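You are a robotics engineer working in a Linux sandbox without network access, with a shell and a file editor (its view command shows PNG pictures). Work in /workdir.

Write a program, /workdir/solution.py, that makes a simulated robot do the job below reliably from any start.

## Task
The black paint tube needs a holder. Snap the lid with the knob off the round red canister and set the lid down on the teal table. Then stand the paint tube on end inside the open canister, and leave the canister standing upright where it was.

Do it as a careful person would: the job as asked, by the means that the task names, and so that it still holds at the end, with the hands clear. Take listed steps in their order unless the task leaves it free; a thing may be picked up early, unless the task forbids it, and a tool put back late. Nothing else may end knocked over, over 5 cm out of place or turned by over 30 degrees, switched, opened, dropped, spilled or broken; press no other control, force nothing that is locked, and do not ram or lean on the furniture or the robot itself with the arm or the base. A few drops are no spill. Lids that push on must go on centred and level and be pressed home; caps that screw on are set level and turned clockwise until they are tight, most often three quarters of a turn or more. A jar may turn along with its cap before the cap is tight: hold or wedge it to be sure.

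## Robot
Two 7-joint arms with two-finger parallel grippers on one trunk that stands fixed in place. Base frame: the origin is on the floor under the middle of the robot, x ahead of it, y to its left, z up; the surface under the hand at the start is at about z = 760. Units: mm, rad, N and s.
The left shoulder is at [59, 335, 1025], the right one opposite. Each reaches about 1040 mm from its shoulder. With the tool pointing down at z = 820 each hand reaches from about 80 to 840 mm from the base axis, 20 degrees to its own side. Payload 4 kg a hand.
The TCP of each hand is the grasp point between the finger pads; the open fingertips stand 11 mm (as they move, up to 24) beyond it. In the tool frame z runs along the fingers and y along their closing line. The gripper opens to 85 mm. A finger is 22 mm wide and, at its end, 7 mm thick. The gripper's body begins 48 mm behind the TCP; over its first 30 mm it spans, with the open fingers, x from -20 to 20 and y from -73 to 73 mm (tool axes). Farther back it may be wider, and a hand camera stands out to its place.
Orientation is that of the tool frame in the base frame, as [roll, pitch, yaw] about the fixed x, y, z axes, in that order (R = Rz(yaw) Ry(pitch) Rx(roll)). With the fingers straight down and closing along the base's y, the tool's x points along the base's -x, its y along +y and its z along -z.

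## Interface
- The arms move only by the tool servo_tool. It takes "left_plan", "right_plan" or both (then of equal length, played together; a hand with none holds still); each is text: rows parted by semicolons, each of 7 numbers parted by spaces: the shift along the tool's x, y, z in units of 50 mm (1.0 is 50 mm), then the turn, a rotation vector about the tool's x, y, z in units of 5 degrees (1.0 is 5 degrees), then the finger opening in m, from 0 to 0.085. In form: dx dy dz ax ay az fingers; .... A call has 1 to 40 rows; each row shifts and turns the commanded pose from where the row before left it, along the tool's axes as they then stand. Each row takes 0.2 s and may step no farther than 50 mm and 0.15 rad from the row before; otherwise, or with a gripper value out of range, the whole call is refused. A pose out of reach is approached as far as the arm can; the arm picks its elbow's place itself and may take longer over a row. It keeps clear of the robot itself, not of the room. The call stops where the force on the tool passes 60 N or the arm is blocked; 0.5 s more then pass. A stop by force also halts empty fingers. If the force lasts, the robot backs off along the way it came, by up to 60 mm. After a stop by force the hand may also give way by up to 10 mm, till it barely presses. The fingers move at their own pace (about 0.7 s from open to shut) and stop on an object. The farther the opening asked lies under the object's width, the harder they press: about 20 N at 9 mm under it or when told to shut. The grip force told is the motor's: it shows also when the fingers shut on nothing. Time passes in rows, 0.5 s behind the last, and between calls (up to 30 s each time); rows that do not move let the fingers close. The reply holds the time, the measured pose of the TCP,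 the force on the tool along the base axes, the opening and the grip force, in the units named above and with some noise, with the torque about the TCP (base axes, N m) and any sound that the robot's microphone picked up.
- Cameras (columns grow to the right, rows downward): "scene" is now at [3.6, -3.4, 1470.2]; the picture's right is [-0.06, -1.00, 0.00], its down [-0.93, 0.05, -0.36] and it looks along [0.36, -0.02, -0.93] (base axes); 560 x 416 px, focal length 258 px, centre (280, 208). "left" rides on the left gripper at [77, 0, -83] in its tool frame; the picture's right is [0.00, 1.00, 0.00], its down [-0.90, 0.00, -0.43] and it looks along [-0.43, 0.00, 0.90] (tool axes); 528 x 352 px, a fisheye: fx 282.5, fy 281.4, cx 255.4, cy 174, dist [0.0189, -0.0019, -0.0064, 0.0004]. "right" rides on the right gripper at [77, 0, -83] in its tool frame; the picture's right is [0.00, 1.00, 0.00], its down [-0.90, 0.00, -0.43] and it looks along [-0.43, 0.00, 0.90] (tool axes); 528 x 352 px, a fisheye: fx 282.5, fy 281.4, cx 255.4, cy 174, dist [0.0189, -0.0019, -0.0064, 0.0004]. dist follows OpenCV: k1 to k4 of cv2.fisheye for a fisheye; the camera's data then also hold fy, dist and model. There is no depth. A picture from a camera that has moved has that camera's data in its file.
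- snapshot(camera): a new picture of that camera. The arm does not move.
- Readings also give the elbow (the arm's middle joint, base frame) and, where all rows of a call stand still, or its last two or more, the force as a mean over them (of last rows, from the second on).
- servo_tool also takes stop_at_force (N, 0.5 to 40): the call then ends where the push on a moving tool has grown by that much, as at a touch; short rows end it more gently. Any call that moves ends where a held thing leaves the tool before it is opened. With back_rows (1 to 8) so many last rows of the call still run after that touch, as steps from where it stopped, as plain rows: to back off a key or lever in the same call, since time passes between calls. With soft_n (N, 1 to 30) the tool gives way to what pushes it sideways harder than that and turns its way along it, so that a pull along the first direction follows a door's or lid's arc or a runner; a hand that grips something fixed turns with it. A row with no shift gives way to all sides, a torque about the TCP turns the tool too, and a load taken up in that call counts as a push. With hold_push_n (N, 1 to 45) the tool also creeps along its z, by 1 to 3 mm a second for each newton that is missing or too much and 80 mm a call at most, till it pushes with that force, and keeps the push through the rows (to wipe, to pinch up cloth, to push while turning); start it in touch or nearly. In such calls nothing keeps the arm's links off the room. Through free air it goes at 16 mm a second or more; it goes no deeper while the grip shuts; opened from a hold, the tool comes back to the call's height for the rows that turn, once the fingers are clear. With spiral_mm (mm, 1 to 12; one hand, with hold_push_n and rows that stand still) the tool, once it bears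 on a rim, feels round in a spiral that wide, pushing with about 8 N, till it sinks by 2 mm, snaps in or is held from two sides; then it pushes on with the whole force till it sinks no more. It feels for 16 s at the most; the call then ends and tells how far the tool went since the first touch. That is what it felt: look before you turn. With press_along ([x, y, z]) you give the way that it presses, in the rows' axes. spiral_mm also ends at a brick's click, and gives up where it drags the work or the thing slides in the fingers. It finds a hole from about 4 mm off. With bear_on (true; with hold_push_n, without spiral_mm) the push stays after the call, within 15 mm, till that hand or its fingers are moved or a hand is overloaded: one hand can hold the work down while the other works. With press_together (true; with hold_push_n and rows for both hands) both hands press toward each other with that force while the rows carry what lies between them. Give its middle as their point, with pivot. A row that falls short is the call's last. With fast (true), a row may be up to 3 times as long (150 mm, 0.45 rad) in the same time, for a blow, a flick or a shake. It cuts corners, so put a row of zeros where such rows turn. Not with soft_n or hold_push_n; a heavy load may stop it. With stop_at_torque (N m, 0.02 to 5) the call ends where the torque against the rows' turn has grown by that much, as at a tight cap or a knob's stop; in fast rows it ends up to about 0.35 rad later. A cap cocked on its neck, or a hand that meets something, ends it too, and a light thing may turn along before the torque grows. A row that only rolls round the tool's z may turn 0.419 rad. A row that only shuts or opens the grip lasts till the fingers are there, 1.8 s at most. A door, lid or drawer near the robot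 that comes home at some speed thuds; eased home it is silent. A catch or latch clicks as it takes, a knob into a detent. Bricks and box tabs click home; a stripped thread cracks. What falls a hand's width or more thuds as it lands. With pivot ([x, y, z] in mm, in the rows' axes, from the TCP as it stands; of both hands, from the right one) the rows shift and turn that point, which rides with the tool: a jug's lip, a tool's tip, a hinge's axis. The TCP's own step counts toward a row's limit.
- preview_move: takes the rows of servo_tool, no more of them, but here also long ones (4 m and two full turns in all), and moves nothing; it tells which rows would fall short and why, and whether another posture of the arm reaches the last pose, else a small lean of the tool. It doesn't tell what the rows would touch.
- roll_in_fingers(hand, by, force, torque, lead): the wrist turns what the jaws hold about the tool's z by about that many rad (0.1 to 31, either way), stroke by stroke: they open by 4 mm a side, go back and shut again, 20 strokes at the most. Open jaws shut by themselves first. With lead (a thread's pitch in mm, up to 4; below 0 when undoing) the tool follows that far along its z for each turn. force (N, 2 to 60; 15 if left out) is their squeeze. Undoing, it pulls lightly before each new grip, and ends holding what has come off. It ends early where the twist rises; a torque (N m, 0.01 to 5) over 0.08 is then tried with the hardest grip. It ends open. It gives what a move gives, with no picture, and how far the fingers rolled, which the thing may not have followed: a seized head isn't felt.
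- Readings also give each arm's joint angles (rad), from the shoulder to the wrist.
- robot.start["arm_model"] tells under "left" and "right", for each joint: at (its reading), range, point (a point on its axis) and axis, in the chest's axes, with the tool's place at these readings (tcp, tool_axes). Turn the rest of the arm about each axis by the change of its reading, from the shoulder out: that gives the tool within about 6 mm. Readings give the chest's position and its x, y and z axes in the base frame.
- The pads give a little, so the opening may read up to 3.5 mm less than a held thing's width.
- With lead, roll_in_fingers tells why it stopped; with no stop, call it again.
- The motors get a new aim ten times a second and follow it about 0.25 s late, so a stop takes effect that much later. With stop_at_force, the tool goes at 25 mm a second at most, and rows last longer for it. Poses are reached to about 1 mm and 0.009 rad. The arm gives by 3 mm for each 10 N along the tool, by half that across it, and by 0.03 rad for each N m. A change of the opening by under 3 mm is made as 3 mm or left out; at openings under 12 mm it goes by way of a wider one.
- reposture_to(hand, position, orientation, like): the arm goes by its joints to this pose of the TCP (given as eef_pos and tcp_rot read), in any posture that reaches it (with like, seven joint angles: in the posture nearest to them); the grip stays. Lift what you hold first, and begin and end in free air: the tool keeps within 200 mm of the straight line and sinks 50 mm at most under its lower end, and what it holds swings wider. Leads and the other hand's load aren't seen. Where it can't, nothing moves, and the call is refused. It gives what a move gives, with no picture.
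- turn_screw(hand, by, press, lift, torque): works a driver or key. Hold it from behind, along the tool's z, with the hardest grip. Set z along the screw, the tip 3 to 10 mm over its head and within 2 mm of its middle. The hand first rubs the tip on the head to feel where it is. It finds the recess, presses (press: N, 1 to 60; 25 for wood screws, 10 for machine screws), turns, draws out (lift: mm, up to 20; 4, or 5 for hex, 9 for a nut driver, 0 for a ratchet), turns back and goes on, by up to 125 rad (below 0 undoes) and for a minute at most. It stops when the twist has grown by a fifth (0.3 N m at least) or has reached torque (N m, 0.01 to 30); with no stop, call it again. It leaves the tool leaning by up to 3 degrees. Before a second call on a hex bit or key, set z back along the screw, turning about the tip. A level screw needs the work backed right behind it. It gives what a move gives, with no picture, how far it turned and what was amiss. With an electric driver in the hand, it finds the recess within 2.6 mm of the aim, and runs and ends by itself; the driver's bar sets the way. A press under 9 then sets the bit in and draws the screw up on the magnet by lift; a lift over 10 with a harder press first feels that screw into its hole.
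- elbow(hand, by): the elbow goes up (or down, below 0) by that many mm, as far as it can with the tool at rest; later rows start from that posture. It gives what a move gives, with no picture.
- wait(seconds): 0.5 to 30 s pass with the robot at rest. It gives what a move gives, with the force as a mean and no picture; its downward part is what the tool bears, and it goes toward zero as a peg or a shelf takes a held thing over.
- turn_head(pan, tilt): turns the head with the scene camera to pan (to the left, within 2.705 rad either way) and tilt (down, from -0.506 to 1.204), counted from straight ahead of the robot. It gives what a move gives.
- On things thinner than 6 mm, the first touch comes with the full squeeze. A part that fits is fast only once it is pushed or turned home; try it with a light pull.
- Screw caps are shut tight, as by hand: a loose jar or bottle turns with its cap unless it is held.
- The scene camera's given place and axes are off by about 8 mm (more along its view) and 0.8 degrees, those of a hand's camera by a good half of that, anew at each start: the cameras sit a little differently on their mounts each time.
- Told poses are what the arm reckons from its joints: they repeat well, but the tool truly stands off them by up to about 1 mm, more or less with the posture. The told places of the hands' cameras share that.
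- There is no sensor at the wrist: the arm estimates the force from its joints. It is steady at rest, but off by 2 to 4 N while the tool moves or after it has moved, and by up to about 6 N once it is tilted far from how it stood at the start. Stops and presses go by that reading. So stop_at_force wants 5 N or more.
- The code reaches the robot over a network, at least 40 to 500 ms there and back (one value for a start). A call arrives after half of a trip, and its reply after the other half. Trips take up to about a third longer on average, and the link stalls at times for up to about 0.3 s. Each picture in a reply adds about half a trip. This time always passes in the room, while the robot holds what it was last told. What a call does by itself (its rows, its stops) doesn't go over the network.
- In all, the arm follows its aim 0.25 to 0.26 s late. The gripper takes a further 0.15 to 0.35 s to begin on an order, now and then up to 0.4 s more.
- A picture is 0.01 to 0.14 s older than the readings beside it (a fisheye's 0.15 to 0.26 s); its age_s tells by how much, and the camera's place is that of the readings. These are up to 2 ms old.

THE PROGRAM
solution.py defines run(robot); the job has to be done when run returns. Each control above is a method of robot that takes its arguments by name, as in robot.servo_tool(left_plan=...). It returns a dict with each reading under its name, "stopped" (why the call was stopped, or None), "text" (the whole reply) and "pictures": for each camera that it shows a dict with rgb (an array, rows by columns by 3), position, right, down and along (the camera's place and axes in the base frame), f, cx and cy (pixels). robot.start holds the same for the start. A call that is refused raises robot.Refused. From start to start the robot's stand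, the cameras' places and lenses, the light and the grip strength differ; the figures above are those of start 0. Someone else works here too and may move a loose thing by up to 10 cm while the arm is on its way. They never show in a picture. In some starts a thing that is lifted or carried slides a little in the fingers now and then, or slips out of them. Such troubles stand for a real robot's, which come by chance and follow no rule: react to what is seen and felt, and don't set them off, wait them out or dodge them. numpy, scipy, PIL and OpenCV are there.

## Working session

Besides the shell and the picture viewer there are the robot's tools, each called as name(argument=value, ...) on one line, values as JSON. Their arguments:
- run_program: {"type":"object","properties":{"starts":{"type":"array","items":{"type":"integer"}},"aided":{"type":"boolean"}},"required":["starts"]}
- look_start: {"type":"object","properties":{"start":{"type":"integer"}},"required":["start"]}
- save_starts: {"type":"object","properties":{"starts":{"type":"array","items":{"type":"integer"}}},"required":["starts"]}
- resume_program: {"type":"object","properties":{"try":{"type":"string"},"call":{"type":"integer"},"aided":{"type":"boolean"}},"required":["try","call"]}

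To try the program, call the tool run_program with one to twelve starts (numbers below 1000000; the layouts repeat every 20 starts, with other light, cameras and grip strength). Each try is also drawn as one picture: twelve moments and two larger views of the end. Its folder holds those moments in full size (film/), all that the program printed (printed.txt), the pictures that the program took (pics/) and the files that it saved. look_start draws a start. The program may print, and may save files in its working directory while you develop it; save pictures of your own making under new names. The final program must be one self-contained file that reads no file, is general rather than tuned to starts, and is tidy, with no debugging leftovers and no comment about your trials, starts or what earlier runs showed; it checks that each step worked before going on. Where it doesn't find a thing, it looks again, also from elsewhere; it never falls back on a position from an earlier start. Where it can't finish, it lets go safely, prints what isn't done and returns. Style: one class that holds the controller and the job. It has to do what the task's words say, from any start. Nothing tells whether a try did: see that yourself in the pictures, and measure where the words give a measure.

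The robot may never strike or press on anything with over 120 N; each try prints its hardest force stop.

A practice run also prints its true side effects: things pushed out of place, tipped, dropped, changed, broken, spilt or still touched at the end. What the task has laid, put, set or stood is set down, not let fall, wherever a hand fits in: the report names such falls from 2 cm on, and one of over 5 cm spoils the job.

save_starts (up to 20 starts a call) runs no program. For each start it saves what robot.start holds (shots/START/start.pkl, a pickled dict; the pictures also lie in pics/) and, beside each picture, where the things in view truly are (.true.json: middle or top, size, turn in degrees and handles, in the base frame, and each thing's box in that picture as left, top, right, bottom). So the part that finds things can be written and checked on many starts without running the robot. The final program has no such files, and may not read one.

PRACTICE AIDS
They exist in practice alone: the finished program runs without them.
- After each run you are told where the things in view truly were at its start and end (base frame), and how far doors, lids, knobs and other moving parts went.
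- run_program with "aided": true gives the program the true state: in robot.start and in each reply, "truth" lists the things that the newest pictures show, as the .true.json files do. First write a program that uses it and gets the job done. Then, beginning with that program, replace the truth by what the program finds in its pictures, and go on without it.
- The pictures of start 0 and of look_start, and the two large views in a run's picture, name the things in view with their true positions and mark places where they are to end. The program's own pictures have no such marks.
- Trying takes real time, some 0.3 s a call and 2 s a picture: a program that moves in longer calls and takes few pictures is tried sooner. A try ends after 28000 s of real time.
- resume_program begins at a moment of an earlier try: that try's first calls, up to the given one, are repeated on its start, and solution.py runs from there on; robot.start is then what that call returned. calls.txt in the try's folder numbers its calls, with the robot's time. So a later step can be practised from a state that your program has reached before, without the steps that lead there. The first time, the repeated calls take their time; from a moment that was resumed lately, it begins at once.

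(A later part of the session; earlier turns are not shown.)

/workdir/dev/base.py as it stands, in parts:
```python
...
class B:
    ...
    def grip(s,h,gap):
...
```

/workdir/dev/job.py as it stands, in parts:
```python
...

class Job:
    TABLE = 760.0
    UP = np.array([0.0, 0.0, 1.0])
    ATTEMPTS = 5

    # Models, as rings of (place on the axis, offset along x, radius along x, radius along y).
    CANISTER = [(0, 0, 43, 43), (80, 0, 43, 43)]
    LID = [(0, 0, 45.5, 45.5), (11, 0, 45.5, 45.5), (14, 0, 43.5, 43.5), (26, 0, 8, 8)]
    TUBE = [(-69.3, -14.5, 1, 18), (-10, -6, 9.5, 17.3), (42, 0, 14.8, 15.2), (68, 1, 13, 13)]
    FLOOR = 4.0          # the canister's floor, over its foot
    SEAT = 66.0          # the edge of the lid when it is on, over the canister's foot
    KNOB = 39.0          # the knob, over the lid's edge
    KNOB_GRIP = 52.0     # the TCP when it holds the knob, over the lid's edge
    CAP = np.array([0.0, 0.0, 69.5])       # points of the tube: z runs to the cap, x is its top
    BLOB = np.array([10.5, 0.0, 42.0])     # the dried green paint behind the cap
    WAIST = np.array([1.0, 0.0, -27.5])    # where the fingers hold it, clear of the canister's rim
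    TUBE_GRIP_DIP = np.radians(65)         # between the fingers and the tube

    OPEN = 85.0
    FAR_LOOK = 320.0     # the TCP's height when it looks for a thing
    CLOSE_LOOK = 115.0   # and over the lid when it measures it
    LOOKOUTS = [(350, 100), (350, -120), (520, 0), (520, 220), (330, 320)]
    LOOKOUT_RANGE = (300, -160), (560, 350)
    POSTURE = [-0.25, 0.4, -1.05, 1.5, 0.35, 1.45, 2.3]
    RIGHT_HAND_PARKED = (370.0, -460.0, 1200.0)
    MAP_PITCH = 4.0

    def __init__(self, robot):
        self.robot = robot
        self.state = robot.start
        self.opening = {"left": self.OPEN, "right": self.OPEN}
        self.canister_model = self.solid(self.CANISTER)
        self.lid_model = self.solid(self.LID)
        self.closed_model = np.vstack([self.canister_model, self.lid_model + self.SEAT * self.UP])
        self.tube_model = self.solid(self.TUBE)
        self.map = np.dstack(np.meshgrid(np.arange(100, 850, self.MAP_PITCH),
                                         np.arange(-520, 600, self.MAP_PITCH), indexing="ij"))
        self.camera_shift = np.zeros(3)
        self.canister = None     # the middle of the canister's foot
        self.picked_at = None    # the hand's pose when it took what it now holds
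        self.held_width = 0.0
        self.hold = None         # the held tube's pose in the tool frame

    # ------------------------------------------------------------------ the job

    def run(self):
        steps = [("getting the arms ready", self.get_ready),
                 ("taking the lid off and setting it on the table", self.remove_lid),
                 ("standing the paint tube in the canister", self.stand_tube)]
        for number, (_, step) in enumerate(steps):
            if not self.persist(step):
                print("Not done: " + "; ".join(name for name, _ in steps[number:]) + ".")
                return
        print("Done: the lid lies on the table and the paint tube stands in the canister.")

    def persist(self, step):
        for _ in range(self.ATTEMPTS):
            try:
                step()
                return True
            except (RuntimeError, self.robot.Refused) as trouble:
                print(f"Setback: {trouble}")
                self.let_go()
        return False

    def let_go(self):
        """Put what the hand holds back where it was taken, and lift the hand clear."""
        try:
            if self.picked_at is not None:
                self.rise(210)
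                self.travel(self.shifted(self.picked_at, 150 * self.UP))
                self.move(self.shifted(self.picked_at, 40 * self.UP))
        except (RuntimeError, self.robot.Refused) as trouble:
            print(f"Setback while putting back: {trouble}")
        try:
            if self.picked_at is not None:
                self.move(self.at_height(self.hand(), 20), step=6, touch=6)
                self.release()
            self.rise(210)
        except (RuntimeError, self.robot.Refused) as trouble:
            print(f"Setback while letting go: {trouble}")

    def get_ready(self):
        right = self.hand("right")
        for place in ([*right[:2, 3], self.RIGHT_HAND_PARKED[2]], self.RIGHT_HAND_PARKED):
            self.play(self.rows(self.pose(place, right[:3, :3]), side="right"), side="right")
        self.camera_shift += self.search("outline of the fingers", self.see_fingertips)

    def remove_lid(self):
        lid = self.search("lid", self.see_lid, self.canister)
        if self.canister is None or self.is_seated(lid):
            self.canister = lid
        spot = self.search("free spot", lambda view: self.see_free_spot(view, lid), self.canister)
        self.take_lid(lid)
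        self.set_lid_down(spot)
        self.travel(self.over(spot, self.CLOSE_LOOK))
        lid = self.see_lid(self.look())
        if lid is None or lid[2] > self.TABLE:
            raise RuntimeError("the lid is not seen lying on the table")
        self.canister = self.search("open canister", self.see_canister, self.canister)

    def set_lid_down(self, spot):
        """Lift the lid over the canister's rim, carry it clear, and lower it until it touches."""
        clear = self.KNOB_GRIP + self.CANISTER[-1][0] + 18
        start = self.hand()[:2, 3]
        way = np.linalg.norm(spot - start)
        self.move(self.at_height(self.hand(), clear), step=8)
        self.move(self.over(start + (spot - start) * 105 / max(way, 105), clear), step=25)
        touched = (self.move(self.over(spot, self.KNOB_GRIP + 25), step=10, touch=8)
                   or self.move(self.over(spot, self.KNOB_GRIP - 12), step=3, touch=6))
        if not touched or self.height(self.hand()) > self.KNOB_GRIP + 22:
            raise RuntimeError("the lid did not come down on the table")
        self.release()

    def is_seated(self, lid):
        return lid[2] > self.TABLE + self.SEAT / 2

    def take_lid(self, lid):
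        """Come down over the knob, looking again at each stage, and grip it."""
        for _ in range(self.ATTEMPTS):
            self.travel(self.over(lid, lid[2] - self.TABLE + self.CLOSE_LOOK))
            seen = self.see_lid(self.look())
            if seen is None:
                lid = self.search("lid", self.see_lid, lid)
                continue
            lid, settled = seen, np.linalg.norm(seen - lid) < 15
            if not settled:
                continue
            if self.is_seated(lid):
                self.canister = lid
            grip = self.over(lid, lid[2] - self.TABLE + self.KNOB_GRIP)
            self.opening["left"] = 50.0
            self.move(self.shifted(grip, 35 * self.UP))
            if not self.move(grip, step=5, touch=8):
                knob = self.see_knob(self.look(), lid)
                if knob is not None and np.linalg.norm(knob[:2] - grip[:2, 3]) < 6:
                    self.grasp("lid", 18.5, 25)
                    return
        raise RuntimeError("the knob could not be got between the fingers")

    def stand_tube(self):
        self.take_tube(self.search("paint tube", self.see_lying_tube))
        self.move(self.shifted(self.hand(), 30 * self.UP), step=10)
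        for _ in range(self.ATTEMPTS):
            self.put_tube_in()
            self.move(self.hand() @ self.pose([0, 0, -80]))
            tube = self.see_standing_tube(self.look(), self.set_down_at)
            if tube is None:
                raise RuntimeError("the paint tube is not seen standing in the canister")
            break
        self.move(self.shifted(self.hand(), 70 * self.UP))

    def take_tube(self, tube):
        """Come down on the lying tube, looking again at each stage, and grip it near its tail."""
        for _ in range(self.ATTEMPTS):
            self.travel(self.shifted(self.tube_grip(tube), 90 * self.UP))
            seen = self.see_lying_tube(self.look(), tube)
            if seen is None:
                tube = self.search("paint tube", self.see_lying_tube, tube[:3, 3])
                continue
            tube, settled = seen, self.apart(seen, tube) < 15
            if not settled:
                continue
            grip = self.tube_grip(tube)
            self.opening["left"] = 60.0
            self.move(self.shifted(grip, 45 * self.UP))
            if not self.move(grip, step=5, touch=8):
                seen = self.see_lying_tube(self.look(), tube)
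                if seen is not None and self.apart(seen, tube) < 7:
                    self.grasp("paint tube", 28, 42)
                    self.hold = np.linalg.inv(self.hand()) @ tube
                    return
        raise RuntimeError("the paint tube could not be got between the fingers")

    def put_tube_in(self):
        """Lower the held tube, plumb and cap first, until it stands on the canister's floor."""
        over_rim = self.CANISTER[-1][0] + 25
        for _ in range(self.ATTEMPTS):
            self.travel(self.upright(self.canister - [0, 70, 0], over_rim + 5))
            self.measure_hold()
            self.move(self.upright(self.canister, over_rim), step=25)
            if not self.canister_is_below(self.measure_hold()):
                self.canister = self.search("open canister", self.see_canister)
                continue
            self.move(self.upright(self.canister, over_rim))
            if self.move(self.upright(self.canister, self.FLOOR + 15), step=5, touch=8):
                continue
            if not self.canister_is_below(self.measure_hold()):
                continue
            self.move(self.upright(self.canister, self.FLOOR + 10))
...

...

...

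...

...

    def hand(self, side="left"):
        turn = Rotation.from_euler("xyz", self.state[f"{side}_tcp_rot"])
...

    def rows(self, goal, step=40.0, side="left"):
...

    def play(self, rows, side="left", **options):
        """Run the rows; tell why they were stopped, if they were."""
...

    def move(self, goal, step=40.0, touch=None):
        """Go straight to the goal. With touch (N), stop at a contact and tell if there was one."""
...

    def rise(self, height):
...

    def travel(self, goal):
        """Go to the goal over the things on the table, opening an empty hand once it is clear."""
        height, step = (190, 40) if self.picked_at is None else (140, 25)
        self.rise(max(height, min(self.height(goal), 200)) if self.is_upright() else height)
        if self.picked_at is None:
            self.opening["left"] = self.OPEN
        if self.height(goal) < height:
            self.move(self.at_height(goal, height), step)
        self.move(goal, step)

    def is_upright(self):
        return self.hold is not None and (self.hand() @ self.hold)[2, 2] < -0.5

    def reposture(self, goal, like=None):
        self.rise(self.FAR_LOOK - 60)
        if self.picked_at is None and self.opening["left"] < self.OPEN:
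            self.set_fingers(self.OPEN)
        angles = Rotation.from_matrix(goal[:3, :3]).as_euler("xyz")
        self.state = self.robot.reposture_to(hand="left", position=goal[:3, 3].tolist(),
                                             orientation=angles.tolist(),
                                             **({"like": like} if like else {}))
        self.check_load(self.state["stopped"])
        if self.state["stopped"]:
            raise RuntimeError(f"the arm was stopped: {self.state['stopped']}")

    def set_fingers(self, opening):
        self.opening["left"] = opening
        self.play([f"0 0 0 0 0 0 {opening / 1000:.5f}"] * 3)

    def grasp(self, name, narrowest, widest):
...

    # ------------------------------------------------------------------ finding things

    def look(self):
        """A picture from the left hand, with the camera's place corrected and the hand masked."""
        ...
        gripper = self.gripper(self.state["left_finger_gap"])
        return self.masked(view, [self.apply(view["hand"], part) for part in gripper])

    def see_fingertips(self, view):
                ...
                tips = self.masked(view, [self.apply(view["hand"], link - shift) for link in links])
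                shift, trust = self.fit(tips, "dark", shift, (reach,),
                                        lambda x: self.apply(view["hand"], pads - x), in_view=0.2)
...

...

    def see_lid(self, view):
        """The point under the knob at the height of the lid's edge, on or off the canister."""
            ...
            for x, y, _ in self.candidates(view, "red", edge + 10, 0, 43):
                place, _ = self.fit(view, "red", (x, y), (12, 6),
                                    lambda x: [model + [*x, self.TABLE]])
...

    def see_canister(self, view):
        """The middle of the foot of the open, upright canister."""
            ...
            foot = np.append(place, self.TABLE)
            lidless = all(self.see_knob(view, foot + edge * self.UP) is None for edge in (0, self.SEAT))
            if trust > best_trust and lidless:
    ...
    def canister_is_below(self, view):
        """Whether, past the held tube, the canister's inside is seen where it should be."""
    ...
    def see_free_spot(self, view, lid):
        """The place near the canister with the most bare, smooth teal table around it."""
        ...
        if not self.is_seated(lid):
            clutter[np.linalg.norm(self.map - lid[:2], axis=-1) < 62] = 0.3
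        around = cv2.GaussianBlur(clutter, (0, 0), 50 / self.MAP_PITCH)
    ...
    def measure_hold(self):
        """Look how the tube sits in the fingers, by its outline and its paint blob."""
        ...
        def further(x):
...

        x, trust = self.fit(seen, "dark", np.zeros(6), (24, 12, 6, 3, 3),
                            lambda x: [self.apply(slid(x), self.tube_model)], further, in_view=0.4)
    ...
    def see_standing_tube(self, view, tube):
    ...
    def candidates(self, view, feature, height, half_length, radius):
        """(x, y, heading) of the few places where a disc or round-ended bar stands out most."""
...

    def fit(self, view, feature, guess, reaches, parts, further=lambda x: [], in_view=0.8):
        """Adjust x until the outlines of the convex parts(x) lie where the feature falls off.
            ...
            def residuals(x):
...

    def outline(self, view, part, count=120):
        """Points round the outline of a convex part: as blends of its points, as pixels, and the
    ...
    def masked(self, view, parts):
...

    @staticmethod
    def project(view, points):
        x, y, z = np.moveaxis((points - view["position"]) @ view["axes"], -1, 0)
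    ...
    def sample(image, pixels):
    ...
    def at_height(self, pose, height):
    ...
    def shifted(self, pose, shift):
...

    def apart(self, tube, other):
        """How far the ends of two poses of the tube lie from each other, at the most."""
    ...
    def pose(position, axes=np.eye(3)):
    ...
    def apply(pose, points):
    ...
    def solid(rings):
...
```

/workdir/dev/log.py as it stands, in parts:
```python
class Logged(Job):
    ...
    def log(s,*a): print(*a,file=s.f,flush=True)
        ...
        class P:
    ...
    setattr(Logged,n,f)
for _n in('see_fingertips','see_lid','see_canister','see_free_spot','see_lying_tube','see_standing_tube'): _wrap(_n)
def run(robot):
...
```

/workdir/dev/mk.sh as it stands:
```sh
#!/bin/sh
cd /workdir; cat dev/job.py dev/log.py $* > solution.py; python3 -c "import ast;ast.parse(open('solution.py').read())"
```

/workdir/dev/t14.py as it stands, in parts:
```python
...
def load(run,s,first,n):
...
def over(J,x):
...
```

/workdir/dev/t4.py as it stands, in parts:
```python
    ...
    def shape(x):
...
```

```bash
cd /workdir && cp dev/job.py dev/job_v1.py && python3 - <<'E'
s=open('dev/job.py').read()
a=s.index('class Job:'); b=s.index('    def hand(self, side="left"):')
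head='''class Job:
    TABLE = 760.0
    UP = np.array([0.0, 0.0, 1.0])
    ATTEMPTS = 6

    # Models, as rings of (place on the axis, offset along x, radius along x, radius along y).
    CANISTER = [(0, 0, 43, 43), (80, 0, 43, 43)]
    LID = [(0, 0, 45.5, 45.5), (11, 0, 45.5, 45.5), (14, 0, 43.5, 43.5), (26, 0, 8, 8)]
    TUBE = [(-69.3, -14.5, 1, 18), (-10, -6, 9.5, 17.3), (42, 0, 14.8, 15.2), (68, 1, 13, 13)]
    FLOOR = 4.0          # over the canister's foot: its floor,
    SEAT = 66.0          # the edge of the lid when it is on,
    RIM = 80.0           # and its rim
    SKIRT = 6.5          # over the lid's edge: the middle of its skirt,
    KNOB = 39.0          # its knob,
    KNOB_GRIP = 49.0     # and the TCP when the fingertips reach the lid's dome
    CAP = np.array([0.0, 0.0, 69.5])       # points of the tube: z runs to the cap, x is its top
    BLOB = np.array([10.5, 0.0, 42.0])     # the dried green paint behind the cap
    WAIST = np.array([1.0, 0.0, -27.5])    # where the fingers hold it, clear of the canister's rim
    TUBE_GRIP_DIP = np.radians(65)         # between the fingers and the tube
    HAND_SIDE = np.array([0.26, 0.97, 0.0])    # where the hand is, seen from the standing tube

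    OPEN = 85.0
    FAR_LOOK = 320.0     # the TCP's height over the table when it looks for a thing
    TURNING_HEIGHT = 250.0
    LOOKOUTS = [(350, 100), (350, -120), (520, 0), (520, 220), (330, 320)]
    LOOKOUT_RANGE = (300, -160), (560, 350)
    POSTURE = [-0.25, 0.4, -1.05, 1.5, 0.35, 1.45, 2.3]
    RIGHT_HAND_PARKED = (370.0, -460.0, 1200.0)
    MAP_PITCH = 4.0

    def __init__(self, robot):
        self.robot = robot
        self.state = robot.start
        self.opening = {"left": self.OPEN, "right": self.OPEN}
        self.canister_model = self.solid(self.CANISTER)
        self.lid_model = self.solid(self.LID)
        self.skirt_model = self.solid(self.LID[:-1]) - self.SKIRT * self.UP
        self.closed_model = np.vstack([self.canister_model, self.lid_model + self.SEAT * self.UP])
        self.tube_model = self.solid(self.TUBE)
        self.map = np.dstack(np.meshgrid(np.arange(100, 850, self.MAP_PITCH),
                                         np.arange(-520, 600, self.MAP_PITCH), indexing="ij"))
        self.camera_shift = np.zeros(3)
        self.views = []          # the last two pictures
        self.canister = None     # the middle of the canister's foot
        self.handled = set()     # the things that have been in the hand
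        self.picked_at = None    # the hand's pose when it took what it now holds
        self.hold = None         # the held thing's pose in the tool frame
        self.held_width = 0.0

    # ------------------------------------------------------------------ the job

    def run(self):
        steps = [("getting the arms ready", self.get_ready),
                 ("taking the lid off and setting it on the table", self.remove_lid),
                 ("standing the paint tube in the canister", self.stand_tube)]
        for number, (_, step) in enumerate(steps):
            if not self.persist(step):
                print("Not done: " + "; ".join(name for name, _ in steps[number:]) + ".")
                return
        print("Done: the lid lies on the table and the paint tube stands in the canister.")

    def persist(self, step):
        for _ in range(self.ATTEMPTS):
            try:
                step()
                return True
            except (RuntimeError, self.robot.Refused) as trouble:
                print(f"Setback: {trouble}")
                self.let_go()
        return False

    def let_go(self):
        """Put what the hand holds back where it was taken, and lift the hand clear."""
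        try:
            if self.hold is not None:
                self.rise(210)
                self.travel(self.shifted(self.picked_at, 40 * self.UP))
        except (RuntimeError, self.robot.Refused) as trouble:
            print(f"Setback while putting back: {trouble}")
        try:
            if self.hold is not None:
                self.move(self.at_height(self.hand(), 20), step=6, touch=6)
                self.release()
            self.rise(210)
        except (RuntimeError, self.robot.Refused) as trouble:
            print(f"Setback while letting go: {trouble}")

    def get_ready(self):
        right = self.hand("right")
        for place in ([*right[:2, 3], self.RIGHT_HAND_PARKED[2]], self.RIGHT_HAND_PARKED):
            self.play(self.rows(self.pose(place, right[:3, :3]), side="right"), side="right")
        self.camera_shift += self.search("outline of the fingers", self.see_fingertips)

    def remove_lid(self):
        lid = self.search("lid", self.see_lid, self.canister)
        if self.canister is None or self.is_seated(lid):
            self.canister = self.under(lid)
        spot = self.search("free spot", lambda view: self.see_free_spot(view, lid), self.canister)
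        self.take_lid(self.home_in("lid", lid, self.see_lid, self.lid_grip))
        lid = self.set_lid_down(spot)
        lid = self.home_in("lid", lid, self.see_lid, self.lid_grip)
        if self.height(lid) > (5 if self.is_knob_up(lid) else 50):
            raise RuntimeError("the lid is not seen lying on the table")
        self.canister = self.search("open canister", self.see_canister, self.canister)

    def take_lid(self, lid):
        if self.is_seated(lid):
            self.canister = self.under(lid)
        if self.is_knob_up(lid):
            self.reach(self.lid_grip(lid), 50)
            self.confirm("lid", lid, self.see_knob, 6)
            self.grasp("lid", lid, 18.5, 25)
        else:
            self.reach(self.lid_grip(lid), 36)
            self.grasp("lid", lid, 0.6, 12)

    def set_lid_down(self, spot):
        """Lift the lid over the canister's rim, carry it clear, and lower it until it touches."""
        lid = self.hand() @ self.hold
        hang = 0 if self.is_knob_up(lid) else self.KNOB

        def holding(place, height):
            return self.shifted(self.picked_at, [*place, self.TABLE + hang + height] - lid[:3, 3])

        start = lid[:2, 3]
        aside = start + (spot - start) * 105 / max(np.linalg.norm(spot - start), 105)
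        self.move(holding(start, max(self.RIM + 18, self.height(lid) + 30)), step=8)
        self.move(holding(aside, self.RIM + 18), step=25)
        touched = (self.move(holding(spot, 25), step=10, touch=8)
                   or self.move(holding(spot, -25), step=3, touch=6))
        set_down = self.hand() @ self.hold
        if not touched or self.height(set_down) > hang + 22:
            raise RuntimeError("the lid did not come down on the table")
        self.release()
        return set_down

    def stand_tube(self):
        if "paint tube" in self.handled and self.tube_is_in_canister():
            return
        tube = self.search("paint tube", self.see_lying_tube)
        tube = self.home_in("paint tube", tube, self.see_lying_tube, self.tube_grip)
        self.reach(self.tube_grip(tube), 60)
        self.confirm("paint tube", tube, self.see_lying_tube, 7)
        self.grasp("paint tube", tube, 28, 42)
        self.move(self.shifted(self.hand(), 30 * self.UP), step=10)
        self.put_tube_in()
        self.move(self.hand() @ self.pose([0, 0, -80]))
        if not self.tube_is_in_canister():
            raise RuntimeError("the paint tube is not seen standing in the canister")

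    def put_tube_in(self):
        """Lower the held tube, plumb and cap first, until it stands on the canister's floor."""
        def holding(height, beyond=0):
            tube = self.plumb(self.canister - beyond * self.HAND_SIDE, height)
            return tube @ np.linalg.inv(self.hold)

        for _ in range(self.ATTEMPTS):
            self.travel(holding(self.RIM + 30, beyond=70))
            self.measure_hold()
            self.move(holding(self.RIM + 25), step=25)
            if not self.canister_is_below(self.measure_hold()):
                self.canister = self.search("open canister", self.see_canister, self.canister)
                continue
            self.move(holding(self.RIM + 25))
            if self.move(holding(self.FLOOR + 15), step=5, touch=8):
                continue
            if not self.canister_is_below(self.measure_hold()):
                continue
            self.move(holding(self.FLOOR + 10))
            if self.move(holding(self.FLOOR - 12), step=2, touch=5):
                self.measure_hold()
                if self.turn_between(self.hand(), holding(self.FLOOR)) < 0.06:
                    self.release()
                    return
        raise RuntimeError("the paint tube could not be brought down in the canister")

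    def tube_is_in_canister(self):
        tube = self.plumb(self.canister, self.FLOOR)
        self.travel(self.at_height(self.tube_grip(tube) @ self.pose([0, 0, -80]), 200))
        return self.see_standing_tube(self.look(), tube) is not None

    # ------------------------------------------------------------------ poses of things and grips

    def is_knob_up(self, lid):
        return lid[2, 2] > 0

    def is_seated(self, lid):
        return self.is_knob_up(lid) and abs(self.height(lid) - self.SEAT) < 8

    def lid_grip(self, lid):
        """The hand's pose for holding the lid: by its knob or, if that is underneath, by its
        skirt, at a high place with room beside the canister."""
        if self.is_knob_up(lid):
            return self.pose(self.apply(lid, self.KNOB_GRIP * self.UP),
                             self.axes(-lid[:3, 2], [-1, 0, 0]))
        edge = self.apply(lid, self.solid([(4, 0, 44.5, 44.5)]))
        room = np.minimum(np.linalg.norm((edge - self.canister)[:, :2], axis=1), 85)
        place = edge[np.argmax(edge[:, 2] + 2 * room)]
        along = np.cross(place - lid[:3, 3], self.UP)
        return self.pose(place + 15 * self.UP, self.axes(-self.UP, along * np.copysign(1, -along[0])))

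    def tube_grip(self, tube):
        """The hand's pose for holding the tube: slanted, so that the hand is clear of the table
        when the tube lies and clear of the canister when it stands."""
        sin, cos = np.sin(self.TUBE_GRIP_DIP), np.cos(self.TUBE_GRIP_DIP)
        axes = self.axes([-sin, 0, cos], [-cos, 0, -sin])
        return tube @ self.pose(self.WAIST - 12.5 * axes[:, 2], axes)

    def plumb(self, place, height):
        """The tube's pose when it is balanced on end, with its cap that high over the place."""
        axes = self.axes(0.015 * self.HAND_SIDE - self.UP, self.HAND_SIDE)
        return self.pose([place[0], place[1], self.TABLE + height] - axes @ self.CAP, axes)

    # ------------------------------------------------------------------ getting hold of things

    def search(self, name, see, near=None):
        """Look down from over the place where the thing was last, then from elsewhere."""
        for place in ([] if near is None else [near]) + self.LOOKOUTS:
            self.reposture(self.over(np.clip(place[:2], *self.LOOKOUT_RANGE), self.FAR_LOOK))
            found = see(self.look())
            if found is not None:
                return found
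        raise RuntimeError(f"the {name} was not found")

    def home_in(self, name, thing, see, grip):
        """Hover over the thing until a close look agrees with the one before; return its pose."""
        for _ in range(self.ATTEMPTS):
            self.travel(self.shifted(grip(thing), 80 * self.UP))
            seen = see(self.look(), thing)
            if seen is None:
                seen = self.search(name, see, thing[:3, 3])
            elif self.apart(seen, thing) < 15:
                return seen
            thing = seen
        raise RuntimeError(f"the {name} could not be made out from close by")

    def reach(self, grip, opening):
        self.opening["left"] = opening
        self.move(self.shifted(grip, 45 * self.UP))
        if self.move(grip, step=5, touch=8):
            raise RuntimeError("the fingers met something on their way down")

    def confirm(self, name, thing, see, leeway):
        seen = see(self.look(), thing)
        if seen is None or self.apart(seen, thing) > leeway:
            raise RuntimeError(f"the {name} is not between the fingers")

    def grasp(self, name, thing, narrowest, widest):
        self.set_fingers(0.0)
        self.held_width = self.state["left_finger_gap"]
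        if not narrowest < self.held_width < widest:
            self.release()
            raise RuntimeError(f"the fingers did not close on the {name}")
        self.handled.add(name)
        self.picked_at, self.hold = self.hand(), np.linalg.inv(self.hand()) @ thing

    def release(self):
        self.hold = None
        self.set_fingers(min(self.held_width + 24, self.OPEN))

    def check_load(self, stopped):
        if self.hold is None:
            return
        if stopped:
            self.state = self.robot.wait(seconds=0.5)
        if self.state["left_finger_gap"] < self.held_width / 3:
            self.hold = None
            raise RuntimeError("what the hand held has slipped out")

    # ------------------------------------------------------------------ moving

'''
s=s[:a]+head+s[b:]
a=s.index('    def travel(self, goal):'); b=s.index('    # ------------------------------------------------------------------ finding things')
s=s[:a]+'''    def travel(self, goal):
        """Go to the goal over the things on the table, opening an empty hand once it is clear."""
        if self.turn_between(self.hand(), goal) > 0.7:
            self.reposture(self.at_height(goal, self.TURNING_HEIGHT))
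        height = max(190, self.height(goal))
        self.rise(height)
        if self.hold is None:
            self.opening["left"] = self.OPEN
        self.move(self.at_height(goal, height))
        if self.height(goal) < height:
            self.move(goal)

    def reposture(self, goal):
        """Go by the joints, high over the table, ending in the arm's usual elbow-up posture."""
        self.rise(self.TURNING_HEIGHT)
        if self.hold is None and self.opening["left"] < self.OPEN:
            self.set_fingers(self.OPEN)
        angles = Rotation.from_matrix(goal[:3, :3]).as_euler("xyz")
        self.state = self.robot.reposture_to(hand="left", position=goal[:3, 3].tolist(),
                                             orientation=angles.tolist(), like=self.POSTURE)
        self.check_load(self.state["stopped"])
        if self.state["stopped"]:
            raise RuntimeError(f"the arm was stopped: {self.state['stopped']}")

    def set_fingers(self, opening):
        self.opening["left"] = opening
        self.play([f"0 0 0 0 0 0 {opening / 1000:.5f}"] * 3)

'''+s[b:]
s=s.replace('''        return self.masked(view, [self.apply(view["hand"], part) for part in gripper])
''','''        view = self.masked(view, [self.apply(view["hand"], part) for part in gripper])
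        self.views = self.views[-1:] + [view]
        return view
''')
a=s.index('    def see_lid(self, view):'); b=s.index('    def see_canister(self, view):')
s=s[:a]+'''    def see_lid(self, view, last=None):
        """The lid's pose: the middle of its edge, with z toward the knob."""
        lid = self.see_level_lid(view)
        return self.see_fallen_lid(view, last) if lid is None and "lid" in self.handled else lid

    def see_level_lid(self, view):
        best, best_trust = None, 0.65
        for model, edge in ((self.closed_model, self.SEAT), (self.lid_model, 0.0)):
            for x, y, _ in self.candidates(view, "red", edge + 10, 0, 43):
                place, _ = self.fit([view], "red", (x, y), (12, 6),
                                    lambda x: [model + [*x, self.TABLE]])
                foot, trust = self.fit([view], "red", (*place, self.TABLE), (6, 3, 3),
                                       lambda x: [model + x], lambda x: [0.1 * (x[2] - self.TABLE)])
                distance = view["position"][2] - self.TABLE - edge
                if abs(foot[2] - self.TABLE) < (distance / 80) ** 2:
                    foot = np.append(place, self.TABLE)
                if trust > best_trust and self.TABLE <= foot[2] < self.TABLE + 25:
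                    lid = self.see_knob(view, self.pose(foot + edge * self.UP))
                    if lid is not None:
                        best, best_trust = lid, trust
        return best

    def see_fallen_lid(self, view, last):
        """A lid that lies askew or on its knob. One picture leaves its tilt in doubt, so the
        one before is fitted with it."""
        def lying(x):
            return self.pose(x[:3], Rotation.from_rotvec([*np.radians(x[3:]), 0]).as_matrix())

        best, best_trust = None, 0.75
        for height in (30, self.RIM):
            for x, y, _ in self.candidates(view, "red", height, 0, 38):
                for tilt in ((25, 0), (-25, 0), (0, 25), (0, -25)):
                    x5, trust = self.fit(self.views, "red", (x, y, self.TABLE + height, *tilt),
                                         (16, 8, 3, 3),
                                         lambda x: [self.apply(lying(x), self.skirt_model)],
                                         in_view=0.6)
                    if trust > best_trust and 0 < x5[2] - self.TABLE < self.RIM + 40:
                        best, best_trust = lying(x5), trust
        if best is None:
            return None
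        edge = self.pose(-self.SKIRT * self.UP)
        lid = self.see_knob(view, best @ edge)
        return best @ np.diag([1, -1, -1, 1]) @ edge if lid is None else lid

    def see_knob(self, view, lid):
        """The lid's pose, centred on the wooden knob that is seen near its middle."""
        offsets = np.dstack(np.meshgrid(np.arange(-24.0, 25), np.arange(-24.0, 25), [self.KNOB]))
        pixels = self.project(view, self.apply(lid, offsets))
        yellow, red = self.sample(view["yellow"], pixels), self.sample(view["red"], pixels)
        wood = (yellow > np.median(yellow) + 0.06) & (red > 0.02)
        count, labels, stats, _ = cv2.connectedComponentsWithStats(wood.astype(np.uint8))
        if count < 2:
            return None
        label = 1 + stats[1:, cv2.CC_STAT_AREA].argmax()
        _, _, width, length, area = stats[label]
        if area < 150 or max(width, length) > 34:
            return None
        return lid @ self.pose(offsets[labels == label].mean(0) - self.KNOB * self.UP)

'''+s[b:]
s=s.replace('self.fit(tips,','self.fit([tips],').replace('self.fit(view,','self.fit([view],').replace('self.fit(seen,','self.fit([seen],')
s=s.replace('''lidless = all(self.see_knob(view, foot + edge * self.UP) is None for edge in (0, self.SEAT))''','''lidless = all(self.see_knob(view, self.pose(foot + edge * self.UP)) is None
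                          for edge in (0, self.SEAT))''')
s=s.replace('self.map - lid[:2], axis','self.map - lid[:2, 3], axis')
a=s.index('    def fit(self, view,'); b=s.index('    def outline(self')
s=s[:a]+'''    def fit(self, views, feature, guess, reaches, parts, further=lambda x: [], in_view=0.8):
        """Adjust x until the outlines of the convex parts(x) lie on edges in all the views.

        There is a round for each reach; further(x) gives more residuals. Returns x and the share
        of the visible outline that lies on an edge, where at least in_view counts as visible.
        """
        x = np.array(guess, float)
        for reach in reaches:
            misses, found, visible = zip(*(self.edges(view, feature, parts(x), reach)
                                           for view in views))
            if np.mean(found, axis=1).min() < 0.15:
                return x, 0.0
            x = least_squares(
                lambda x: np.concatenate([miss(parts(x)) for miss in misses] + [further(x)]),
                x, loss="cauchy", f_scale=max(1.0, reach / 3), x_scale="jac", max_nfev=12).x
        return x, min((np.abs(miss(parts(x))) < 1.5).sum() / max(seen.sum(), in_view * len(seen))
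                      for miss, seen in zip(misses, visible))

    def edges(self, view, feature, parts, reach):
        """Look within reach (pixels) across the parts' outlines for where the feature falls off.

        Returns a function that tells by how much moved parts miss these edges, then which points
        of the outlines have an edge, and which are visible.
        """
        blends, pixels, normals = zip(*(self.outline(view, part) for part in parts))
        pixels, normals = np.vstack(pixels), np.vstack(normals)
        steps = np.arange(-reach - 1.5, reach + 1.6, 0.5)
        lines = pixels[:, None] + steps[:, None] * normals[:, None]
        values, clear = self.sample(view[feature], lines), self.sample(view["clear"], lines) > 0.99
        fall = (values[:, :-6] - values[:, 6:]) * (clear[:, :-6] & clear[:, 6:])
        near = np.abs(np.arange(fall.shape[1]) - fall.argmax(1)[:, None]) <= 4
        weights = np.maximum(fall - 0.6 * fall.max(1)[:, None], 0) * near + 1e-12
        edges = pixels + (weights @ steps[3:-3] / weights.sum(1))[:, None] * normals
        visible = clear[:, len(steps) // 2]
        found = visible & (fall.max(1) > {"red": 0.06, "dark": 0.2}[feature])

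        def miss(moved):
            points = np.vstack([blend @ part for blend, part in zip(blends, moved)])
            return ((self.project(view, points) - edges) * normals).sum(1)[found]

        return miss, found, visible

'''+s[b:]
a=s.index('    def apart(self'); b=s.index('    @staticmethod\n    def pose(')
s=s[:a]+'''    def under(self, pose):
        return self.at_height(pose, 0)[:3, 3]

    def apart(self, pose, other):
        """How far two poses of a thing lie from each other, along 140 mm of its axis."""
        ends = np.array([70 * self.UP, -70 * self.UP])
        return np.linalg.norm(self.apply(pose, ends) - self.apply(other, ends), axis=1).max()

    @staticmethod
    def turn_between(pose, other):
        return Rotation.from_matrix(pose[:3, :3].T @ other[:3, :3]).magnitude()

'''+s[b:]
open('dev/job.py','w').write(s)
l=open('dev/log.py').read()
l=l.replace("'see_lid',","'see_level_lid','see_fallen_lid',")
open('dev/log.py','w').write(l)
E
cat > dev/t16.py <<'E'
from t14 import *
for run,s,first,true in(('014_start21',21,24,(535,89,783,164)),('013_start19',19,24,(464,197,782,142))):
    J,V=load(run,s,first,7); J.handled={'lid'}
    for a,b in zip(V,V[1:]):
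        J.views=[a,b]; t0=time.time(); P=J.see_lid(b)
        print(run,b['hand'][:3,3],round(time.time()-t0,2),P is not None and (J.apply(P,22*J.UP),np.degrees(P[:3,2]),round(float(np.degrees(np.arccos(P[2,2]))))),true)
E
python3 dev/t16.py
```

```text
014_start21 [ 349.4   99.9 1080. ] 1.5 (array([536. ,  89.7, 777. ]), array([ -5.1,  13.2, -55.5]), 166) (535, 89, 783, 164)
014_start21 [ 350.2 -119.7 1079.8] 2.05 (array([537.6,  89. , 775.2]), array([ -5.8,  12. , -55.7]), 167) (535, 89, 783, 164)
014_start21 [ 520.6    0.5 1080.7] 2.76 False (535, 89, 783, 164)
014_start21 [ 519.9  220.3 1079.7] 2.54 (array([535.6,  89.5, 779.8]), array([ -5.7,  12.5, -55.6]), 166) (535, 89, 783, 164)
014_start21 [ 329.9  320.2 1080. ] 2.69 False (535, 89, 783, 164)
014_start21 [ 420.   110.7 1080.4] 2.39 False (535, 89, 783, 164)
013_start19 [ 350.4   99.6 1079.2] 2.93 (array([463.6, 195.4, 779.4]), array([  6.7,  31.2, -47.6]), 146) (464, 197, 782, 142)
013_start19 [ 349.7 -119.8 1080.6] 3.13 (array([463.7, 195.6, 779.6]), array([  7.1,  32.3, -46.8]), 145) (464, 197, 782, 142)
013_start19 [ 520.5    1.2 1080. ] 1.37 (array([463.4, 194.5, 779.2]), array([  7. ,  27.4, -49.8]), 150) (464, 197, 782, 142)
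013_start19 [ 519.2  219.7 1080.7] 2.59 (array([463. , 197.3, 776.7]), array([  5. ,  30. , -48.6]), 148) (464, 197, 782, 142)
013_start19 [ 330.3  319.7 1080.3] 1.5 (array([462.9, 198. , 779.8]), array([  6.8,  31.6, -47.3]), 146) (464, 197, 782, 142)
013_start19 [ 250.5    0.9 1080.7] 1.97 (array([464.9, 197. , 777.1]), array([  7.5,  31.5, -47.3]), 146) (464, 197, 782, 142)
```

```bash
cd /workdir && python3 - <<'E'
s=open('dev/job.py').read()
a=s.index('        best, best_trust = None, 0.75\n'); b=s.index('        if best is None:\n            return None\n        edge')
s=s[:a]+'''        places = [(x, y, self.TABLE + height) for height in (30, self.RIM)
                  for x, y, _ in self.candidates(view, "red", height, 0, 38)]
        if last is not None:
            places.append(last[:3, 3])
        best, best_trust = None, 0.75
        for place in places:
            for tilt in ((25, 0), (-25, 0), (0, 25), (0, -25)):
                x, trust = self.fit(self.views, "red", (*place, *tilt), (16, 8, 3, 3),
                                    lambda x: [self.apply(lying(x), self.skirt_model)], in_view=0.6)
                if trust > best_trust and 0 < self.height(lying(x)) < self.RIM + 40:
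                    best, best_trust = lying(x), trust
'''+s[b:]
open('dev/job.py','w').write(s)
E
cat > dev/x3.py <<'E'
class X(Logged):
    def get_ready(s):
        super().get_ready()
        s.handled.add('lid'); s.canister=np.array([*s.known['canister'][:2],760.])
def run(robot): X(robot).run()
E
sh dev/mk.sh dev/x3.py
cat > dev/lg.sh <<'E'
#!/bin/sh
# compact log view: lg.sh RUN [from] [to]
sed -n "${2:-1},${3:-\$}p" /workdir/runs/$1/log.txt | grep -v ' look ' | sed 's/ q \[[^]]*\]//; s/array//g; s/stopped in row/row/; s/ (left hand)//; s/the force on the tool changed.*/force/' | tr -s ' ' | sed 's/\[ /[/g' | cut -c1-150
E
chmod +x dev/lg.sh
```

```text
(no output)
```

resume_program(try="014_start21", call=22, aided=true)

```text
start 21: the program ran to its end; ended at 129 s after 64 calls; force stops 0; side effects: none; picture: runs/019_start21/film.png
truly, at the start (base frame, mm): canister middle [420.0, 110.0, 800.0], turned 90.0 degrees; paint tube middle [379.0, -140.0, 775.0], turned 160.0 degrees; box lid middle [620.0, 350.0, 857.0], turned 102.0 degrees; stapler arm middle [419.0, 331.0, 801.0], turned to -0.0 degrees (shut 0.0, open 9.0); lid middle [420.0, 110.0, 848.0], turned 90.0 degrees; stapler middle [420.0, 330.0, 776.0], turned 110.0 degrees; gift box middle [620.0, 350.0, 808.0], turned 102.0 degrees; disc sander plug middle [482.0, 600.0, 845.0], turned 90.0 degrees; craft kit in cellophane middle [585.0, -81.0, 765.0], turned 66.0 degrees; craft kit in cellophane middle [604.0, -208.0, 768.0], turned 68.0 degrees
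truly, at the end (base frame, mm): canister middle [420.0, 110.0, 800.0], turned 90.0 degrees; paint tube middle [416.0, 112.0, 833.0], turned -124.0 degrees; oval tin top [420.0, 110.0, 764.0], turned 90.0 degrees; stapler arm middle [419.0, 331.0, 801.0], turned to -0.0 degrees (shut 0.0, open 9.0); lid middle [574.0, 178.0, 782.0], turned -21.0 degrees; stapler middle [420.0, 330.0, 776.0], turned 110.0 degrees; box lid middle [620.0, 350.0, 857.0], turned 102.0 degrees; gift box middle [620.0, 350.0, 808.0], turned 102.0 degrees; paper gift bag middle [512.0, -514.0, 874.0]; craft kit in cellophane middle [585.0, -81.0, 765.0], turned 66.0 degrees; paper gift bag middle [608.0, -506.0, 874.0]; paper gift bag middle [534.0, -647.0, 874.0]; paper gift bag middle [608.0, -639.0, 874.0]
truly, parts that move: stapler arm turns from 0 (shut) to 9 (open) degrees: -0 at the start, -0 to -0 on the way, -0 at the end
Done: the lid lies on the table and the paint tube stands in the canister.
```

```bash
cd /workdir && dev/lg.sh 019_start21; grep '^t=' runs/019_start21/log.txt | tail -16 | sed 's/.* q //' | cut -c1-40 | paste -sd' '
```

```text
 TRUE canister [420. 110. 800. 0. 90.]
 TRUE paint tube [379. -140. 775. 1. 160.]
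 TRUE lid [535. 89. 783. 164. -19.]
t=29.4 play [535.2 142.2 1019.3] [0.0, 0.0, -1.0] gap 85.2 
t=30.2 play [535.2 142.1 1019.2] [0.0, 0.0, -1.0] gap 85.2 
t=32.1 repo [349.8 99.9 1080. ] [-0.0, -0.0, -1.0] gap 85.2 
 see_fingertips [1. -4. -3.7]
t=33.5 repo [420.4 110.2 1079.5] [-0.01, 0.0, -1.0] gap 85.2 
 see_level_lid None
 see_fallen_lid None
t=36.6 repo [349.8 100.4 1080.4] [-0.0, 0.0, -1.0] gap 85.2 
 see_level_lid None
 see_fallen_lid (([540.1, 84. , 797.1]), ([-4.7, 12.5, -55.7]), 110.8)
t=39.0 repo [420.7 110.4 1080.2] [-0.0, -0.0, -1.0] gap 85.2 
 see_free_spot [568. 188.]
t=40.9 play [524.6 125.2 949.9] [0.01, 0.0, -1.0] gap 85.2 
t=41.9 play [524.8 124.8 899.1] [-0.0, -0.0, -1.0] gap 85.2 
 see_level_lid None
 see_fallen_lid (([537.8, 83.8, 803.5]), ([-6.4, 13.6, -55.3]), 115.1)
t=44.7 play [515.9 122.7 870.8] [-0.0, 0.0, -1.0] gap 36.5 
t=47.1 play [515.6 121.6 825.9] [-0.0, 0.0, -1.0] gap 36.5 
t=48.9 play [515.5 121.6 825.9] [0.01, 0.0, -1.0] gap 3.1 
 TRUE lid [537. 84. 794. 179. -21.]
t=51.9 play [516.5 122. 920.2] [-0.0, 0.0, -1.0] gap 3.1 
 TRUE lid [538. 84. 888. 179. -21.]
t=53.4 play [544.9 222.3 918.3] [0.01, 0.0, -1.0] gap 3.1 
 TRUE lid [567. 184. 886. 179. -22.]
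t=56.9 play [546.1 225.8 847.1] [0.01, 0.0, -1.0] gap 3.1 
 TRUE lid [568. 188. 815. 179. -22.]
t=60.4 play [546.5 225.7 813.1] [0.01, 0.0, -1.0] gap 3.1 ['row 14: force
 TRUE lid [568. 187. 782. 179. -22.]
t=63.1 play [546.4 225.5 812.1] [0.01, 0.0, -1.0] gap 26.9 
 TRUE lid [573. 178. 782. 179. -21.]
t=65.2 play [546.1 225.6 949.3] [0.01, 0.0, -1.0] gap 26.9 
 TRUE lid [574. 178. 782. 180. -21.]
t=66.8 play [546.9 226. 949.7] [0.01, 0.0, -1.0] gap 85.2 
t=68.6 play [546.3 226.3 895.1] [-0.01, -0.0, -1.0] gap 85.2 
 see_level_lid None
 see_fallen_lid None
t=71.8 play [546.5 225.7 1008.7] [-0.01, -0.0, -1.0] gap 85.2 
t=73.9 repo [560.4 187.9 1079.9] [0.0, -0.0, -1.0] gap 85.2 
 see_level_lid None
 see_fallen_lid (([574.8, 177.9, 805.8]), ([-6.2, 0.1, -57. ]), 179.0)
t=80.2 repo [530.2 178.3 1009.4] [0.0, 0.0, -1.0] gap 85.2 
t=81.2 play [529.8 177.2 950.5] [0.0, 0.0, -1.0] gap 85.2 
t=82.2 play [531.1 177.6 901.2] [-0.0, -0.0, -1.0] gap 85.2 
 see_level_lid None
 see_fallen_lid (([574.2, 177.6, 801.8]), ([1.4, 3.8, -57.2]), 69.2)
t=84.9 play [530.8 177.7 1011. ] [0.0, -0.01, -1.0] gap 85.2 
t=88.5 repo [420.6 109.9 1079.3] [0.0, 0.0, -1.0] gap 85.2 
 see_canister [418.2 110.3 760. ]
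t=90.0 repo [349.7 99.8 1079.9] [0.0, 0.0, -1.0] gap 85.2 
 see_lying_tube (([377.9, -140.3, 775. ]), ([53.7, -19.9, 0. ]), -20.4)
t=93.0 play [347. -128.6 950.1] [0.39, -0.15, -0.91] gap 85.2 
t=94.4 play [347.6 -129.8 866.8] [0.4, -0.15, -0.91] gap 85.2 
 see_lying_tube (([379. , -139.6, 775. ]), ([53.7, -20. , 0. ]), -20.4)
t=96.9 play [348.3 -127.5 832.6] [0.4, -0.15, -0.91] gap 60.0 
t=99.5 play [348.3 -129. 787. ] [0.4, -0.15, -0.91] gap 60.0 
 see_lying_tube (([379.1, -139.7, 775. ]), ([53.7, -19.9, 0. ]), -20.3)
t=102.0 play [348.4 -129. 787.4] [0.4, -0.15, -0.91] gap 35.5 
t=103.4 play [349. -128.9 817.5] [0.4, -0.15, -0.91] gap 35.5 
 TRUE paint tube [380. -140. 805. 1. 160.]
t=105.0 play [348.4 -127. 1010.3] [0.4, -0.15, -0.91] gap 35.5 
 TRUE paint tube [380. -138. 998. 1. 160.]
t=109.8 repo [403.7 52.8 1009.7] [-0.23, -0.87, -0.44] gap 35.5 
 TRUE paint tube [401. 42. 975. 92. 66.]
t=110.7 play [403.2 52.6 972.5] [-0.23, -0.87, -0.44] gap 35.3 
 TRUE paint tube [401. 42. 938. 93. 49.]
 TRUE paint tube [401. 41. 937. 93. 48.]
 hold [402.4 41.1 937.7] lean [1.7 2.4 57.2] 
t=112.0 play [416.5 119. 969.7] [-0.09, -0.87, -0.49] gap 35.3 
 TRUE paint tube [416. 110. 934. 89. -68.]
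 TRUE paint tube [416. 110. 934. 89. -70.]
 hold [417.9 110.2 934.9] lean [-0.1 -0.9 57.3] 
 below True 155 [0.013, 0.015, 0.023]
t=113.0 play [416.9 118.3 969.3] [-0.1, -0.86, -0.49] gap 35.3 
 TRUE paint tube [417. 110. 934. 89. -79.]
t=117.2 play [416.2 117.4 882. ] [-0.09, -0.87, -0.49] gap 35.3 
 TRUE paint tube [416. 109. 847. 89. -71.]
 TRUE paint tube [416. 109. 847. 89. -74.]
 hold [417.6 107.3 847.2] lean [0.4 0.1 57.3] 
 below True 98 [0.02, 0.026, 0.058]
t=118.2 play [416.2 118.9 878.6] [-0.09, -0.86, -0.51] gap 35.3 
 TRUE paint tube [417. 111. 843. 88. -116.]
t=120.4 play [415.8 118.9 869.1] [-0.09, -0.86, -0.51] gap 35.3 ['row 8: force
 TRUE paint tube [416. 111. 834. 88. -117.]
 hold [417.7 109.8 834.5] lean [-1. -0.9 57.3] 
t=123.4 play [415.8 119. 869.1] [-0.09, -0.86, -0.5] gap 60.0 
 TRUE paint tube [416. 112. 833. 90. -124.]
t=125.2 play [423. 187.6 909.7] [-0.09, -0.86, -0.5] gap 60.0 
t=126.9 play [423. 188.2 959.6] [-0.09, -0.86, -0.5] gap 60.0 
t=128.7 play [439.5 189.9 961.1] [-0.23, -0.87, -0.44] gap 85.2 
 see_standing_tube (([417.7, 110.8, 833.5]), ([0.2, -0.7, -57.3]), -78.0)
[ 0.8  0.8 -0.6  1.8  1.2  0.8  1.3]  [ 0.8  0.8 -0.6  1.8  1.4  0.8  1.2]  [ 0.8  0.8 -0.6  1.8  1.4  0.8  1.2]  [ 0.8  0.8 -0.6  1.8  1.3  0.8  1.3]  [ 0.6  0.5 -0.9  1.6  0.9  1.1  1.8]  [-0.7  0.9 -1.2  1.9 -0.5  0.8  1.9]  [-0.7  1.  -1.1  1.9 -0.4  0.8  1.9]  [-0.9  0.9 -1.1  2.  -0.4  0.7  1.9]  [-0.8  0.9 -1.1  2.  -0.4  0.7  1.9]  [-0.8  1.1 -1.   2.  -0.4  0.6  2.1]  [-0.8  1.1 -1.   2.  -0.4  0.6  2.1]  [-0.8  1.1 -1.   2.  -0.3  0.5  2.1] ['s [-0.8  1.1 -1.   2.  -0.3  0.6  2.1]  [-0.9  1.  -1.   2.  -0.3  0.8  2.1]  [-1.   0.9 -1.1  1.9 -0.3  0.9  2. ]  [-0.9  1.  -1.   1.7 -0.3  1.1  2. ] 
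```

View /workdir/runs/019_start21/film.png

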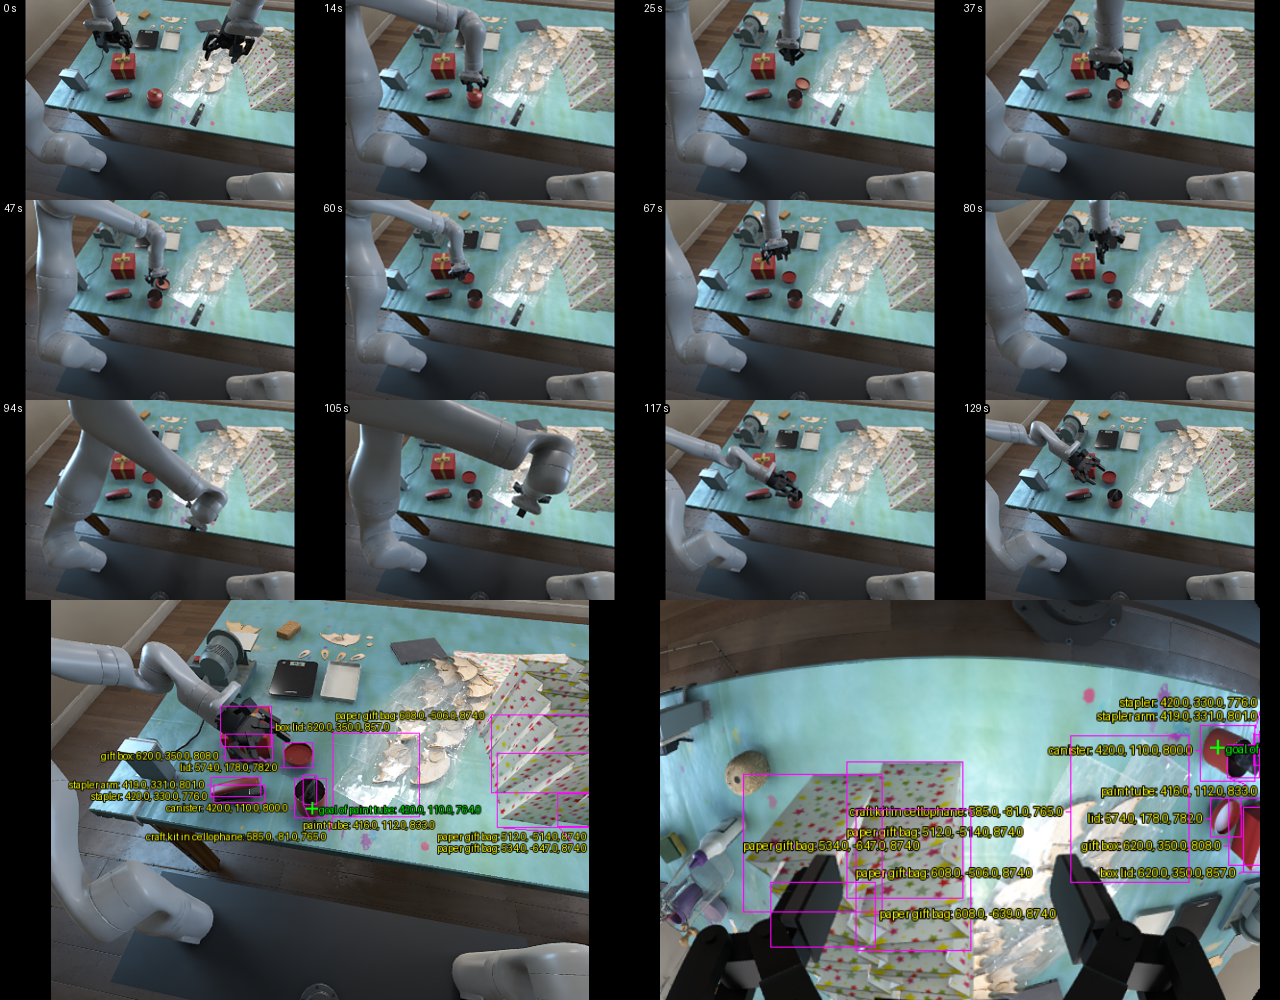

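```bash
cd /workdir && for r in 013_start19 016_start21 016_start23 016_start19; do echo $r; tail -n +15 runs/$r/calls.txt | head -12 | paste -sd'|'; done
```

```text
013_start19
15 19.8 s servo_tool|16 22.5 s servo_tool|17 23.6 s wait|18 24.7 s servo_tool|19 26.6 s servo_tool|20 26.7 s snapshot|21 27.9 s servo_tool|22 28.1 s snapshot|23 30.4 s servo_tool|24 30.5 s snapshot|25 32.8 s servo_tool|26 32.9 s snapshot
016_start21
15 17.3 s servo_tool|16 18.9 s servo_tool|17 21.1 s servo_tool|18 22.5 s servo_tool|19 23.9 s servo_tool|20 25.3 s servo_tool|21 26.7 s servo_tool|22 28.1 s servo_tool|23 29.5 s servo_tool|24 30.8 s servo_tool|25 31.9 s wait
016_start23
15 24.8 s servo_tool|16 26.4 s servo_tool|17 28.7 s servo_tool|18 30.2 s servo_tool|19 31.7 s servo_tool|20 33.2 s servo_tool|21 34.7 s servo_tool|22 36.2 s servo_tool|23 37.8 s servo_tool|24 39.4 s servo_tool|25 40.9 s servo_tool|26 42.4 s servo_tool
016_start19
15 18.9 s servo_tool|16 20.4 s servo_tool|17 22.6 s servo_tool|18 24.2 s servo_tool|19 25.4 s wait
```

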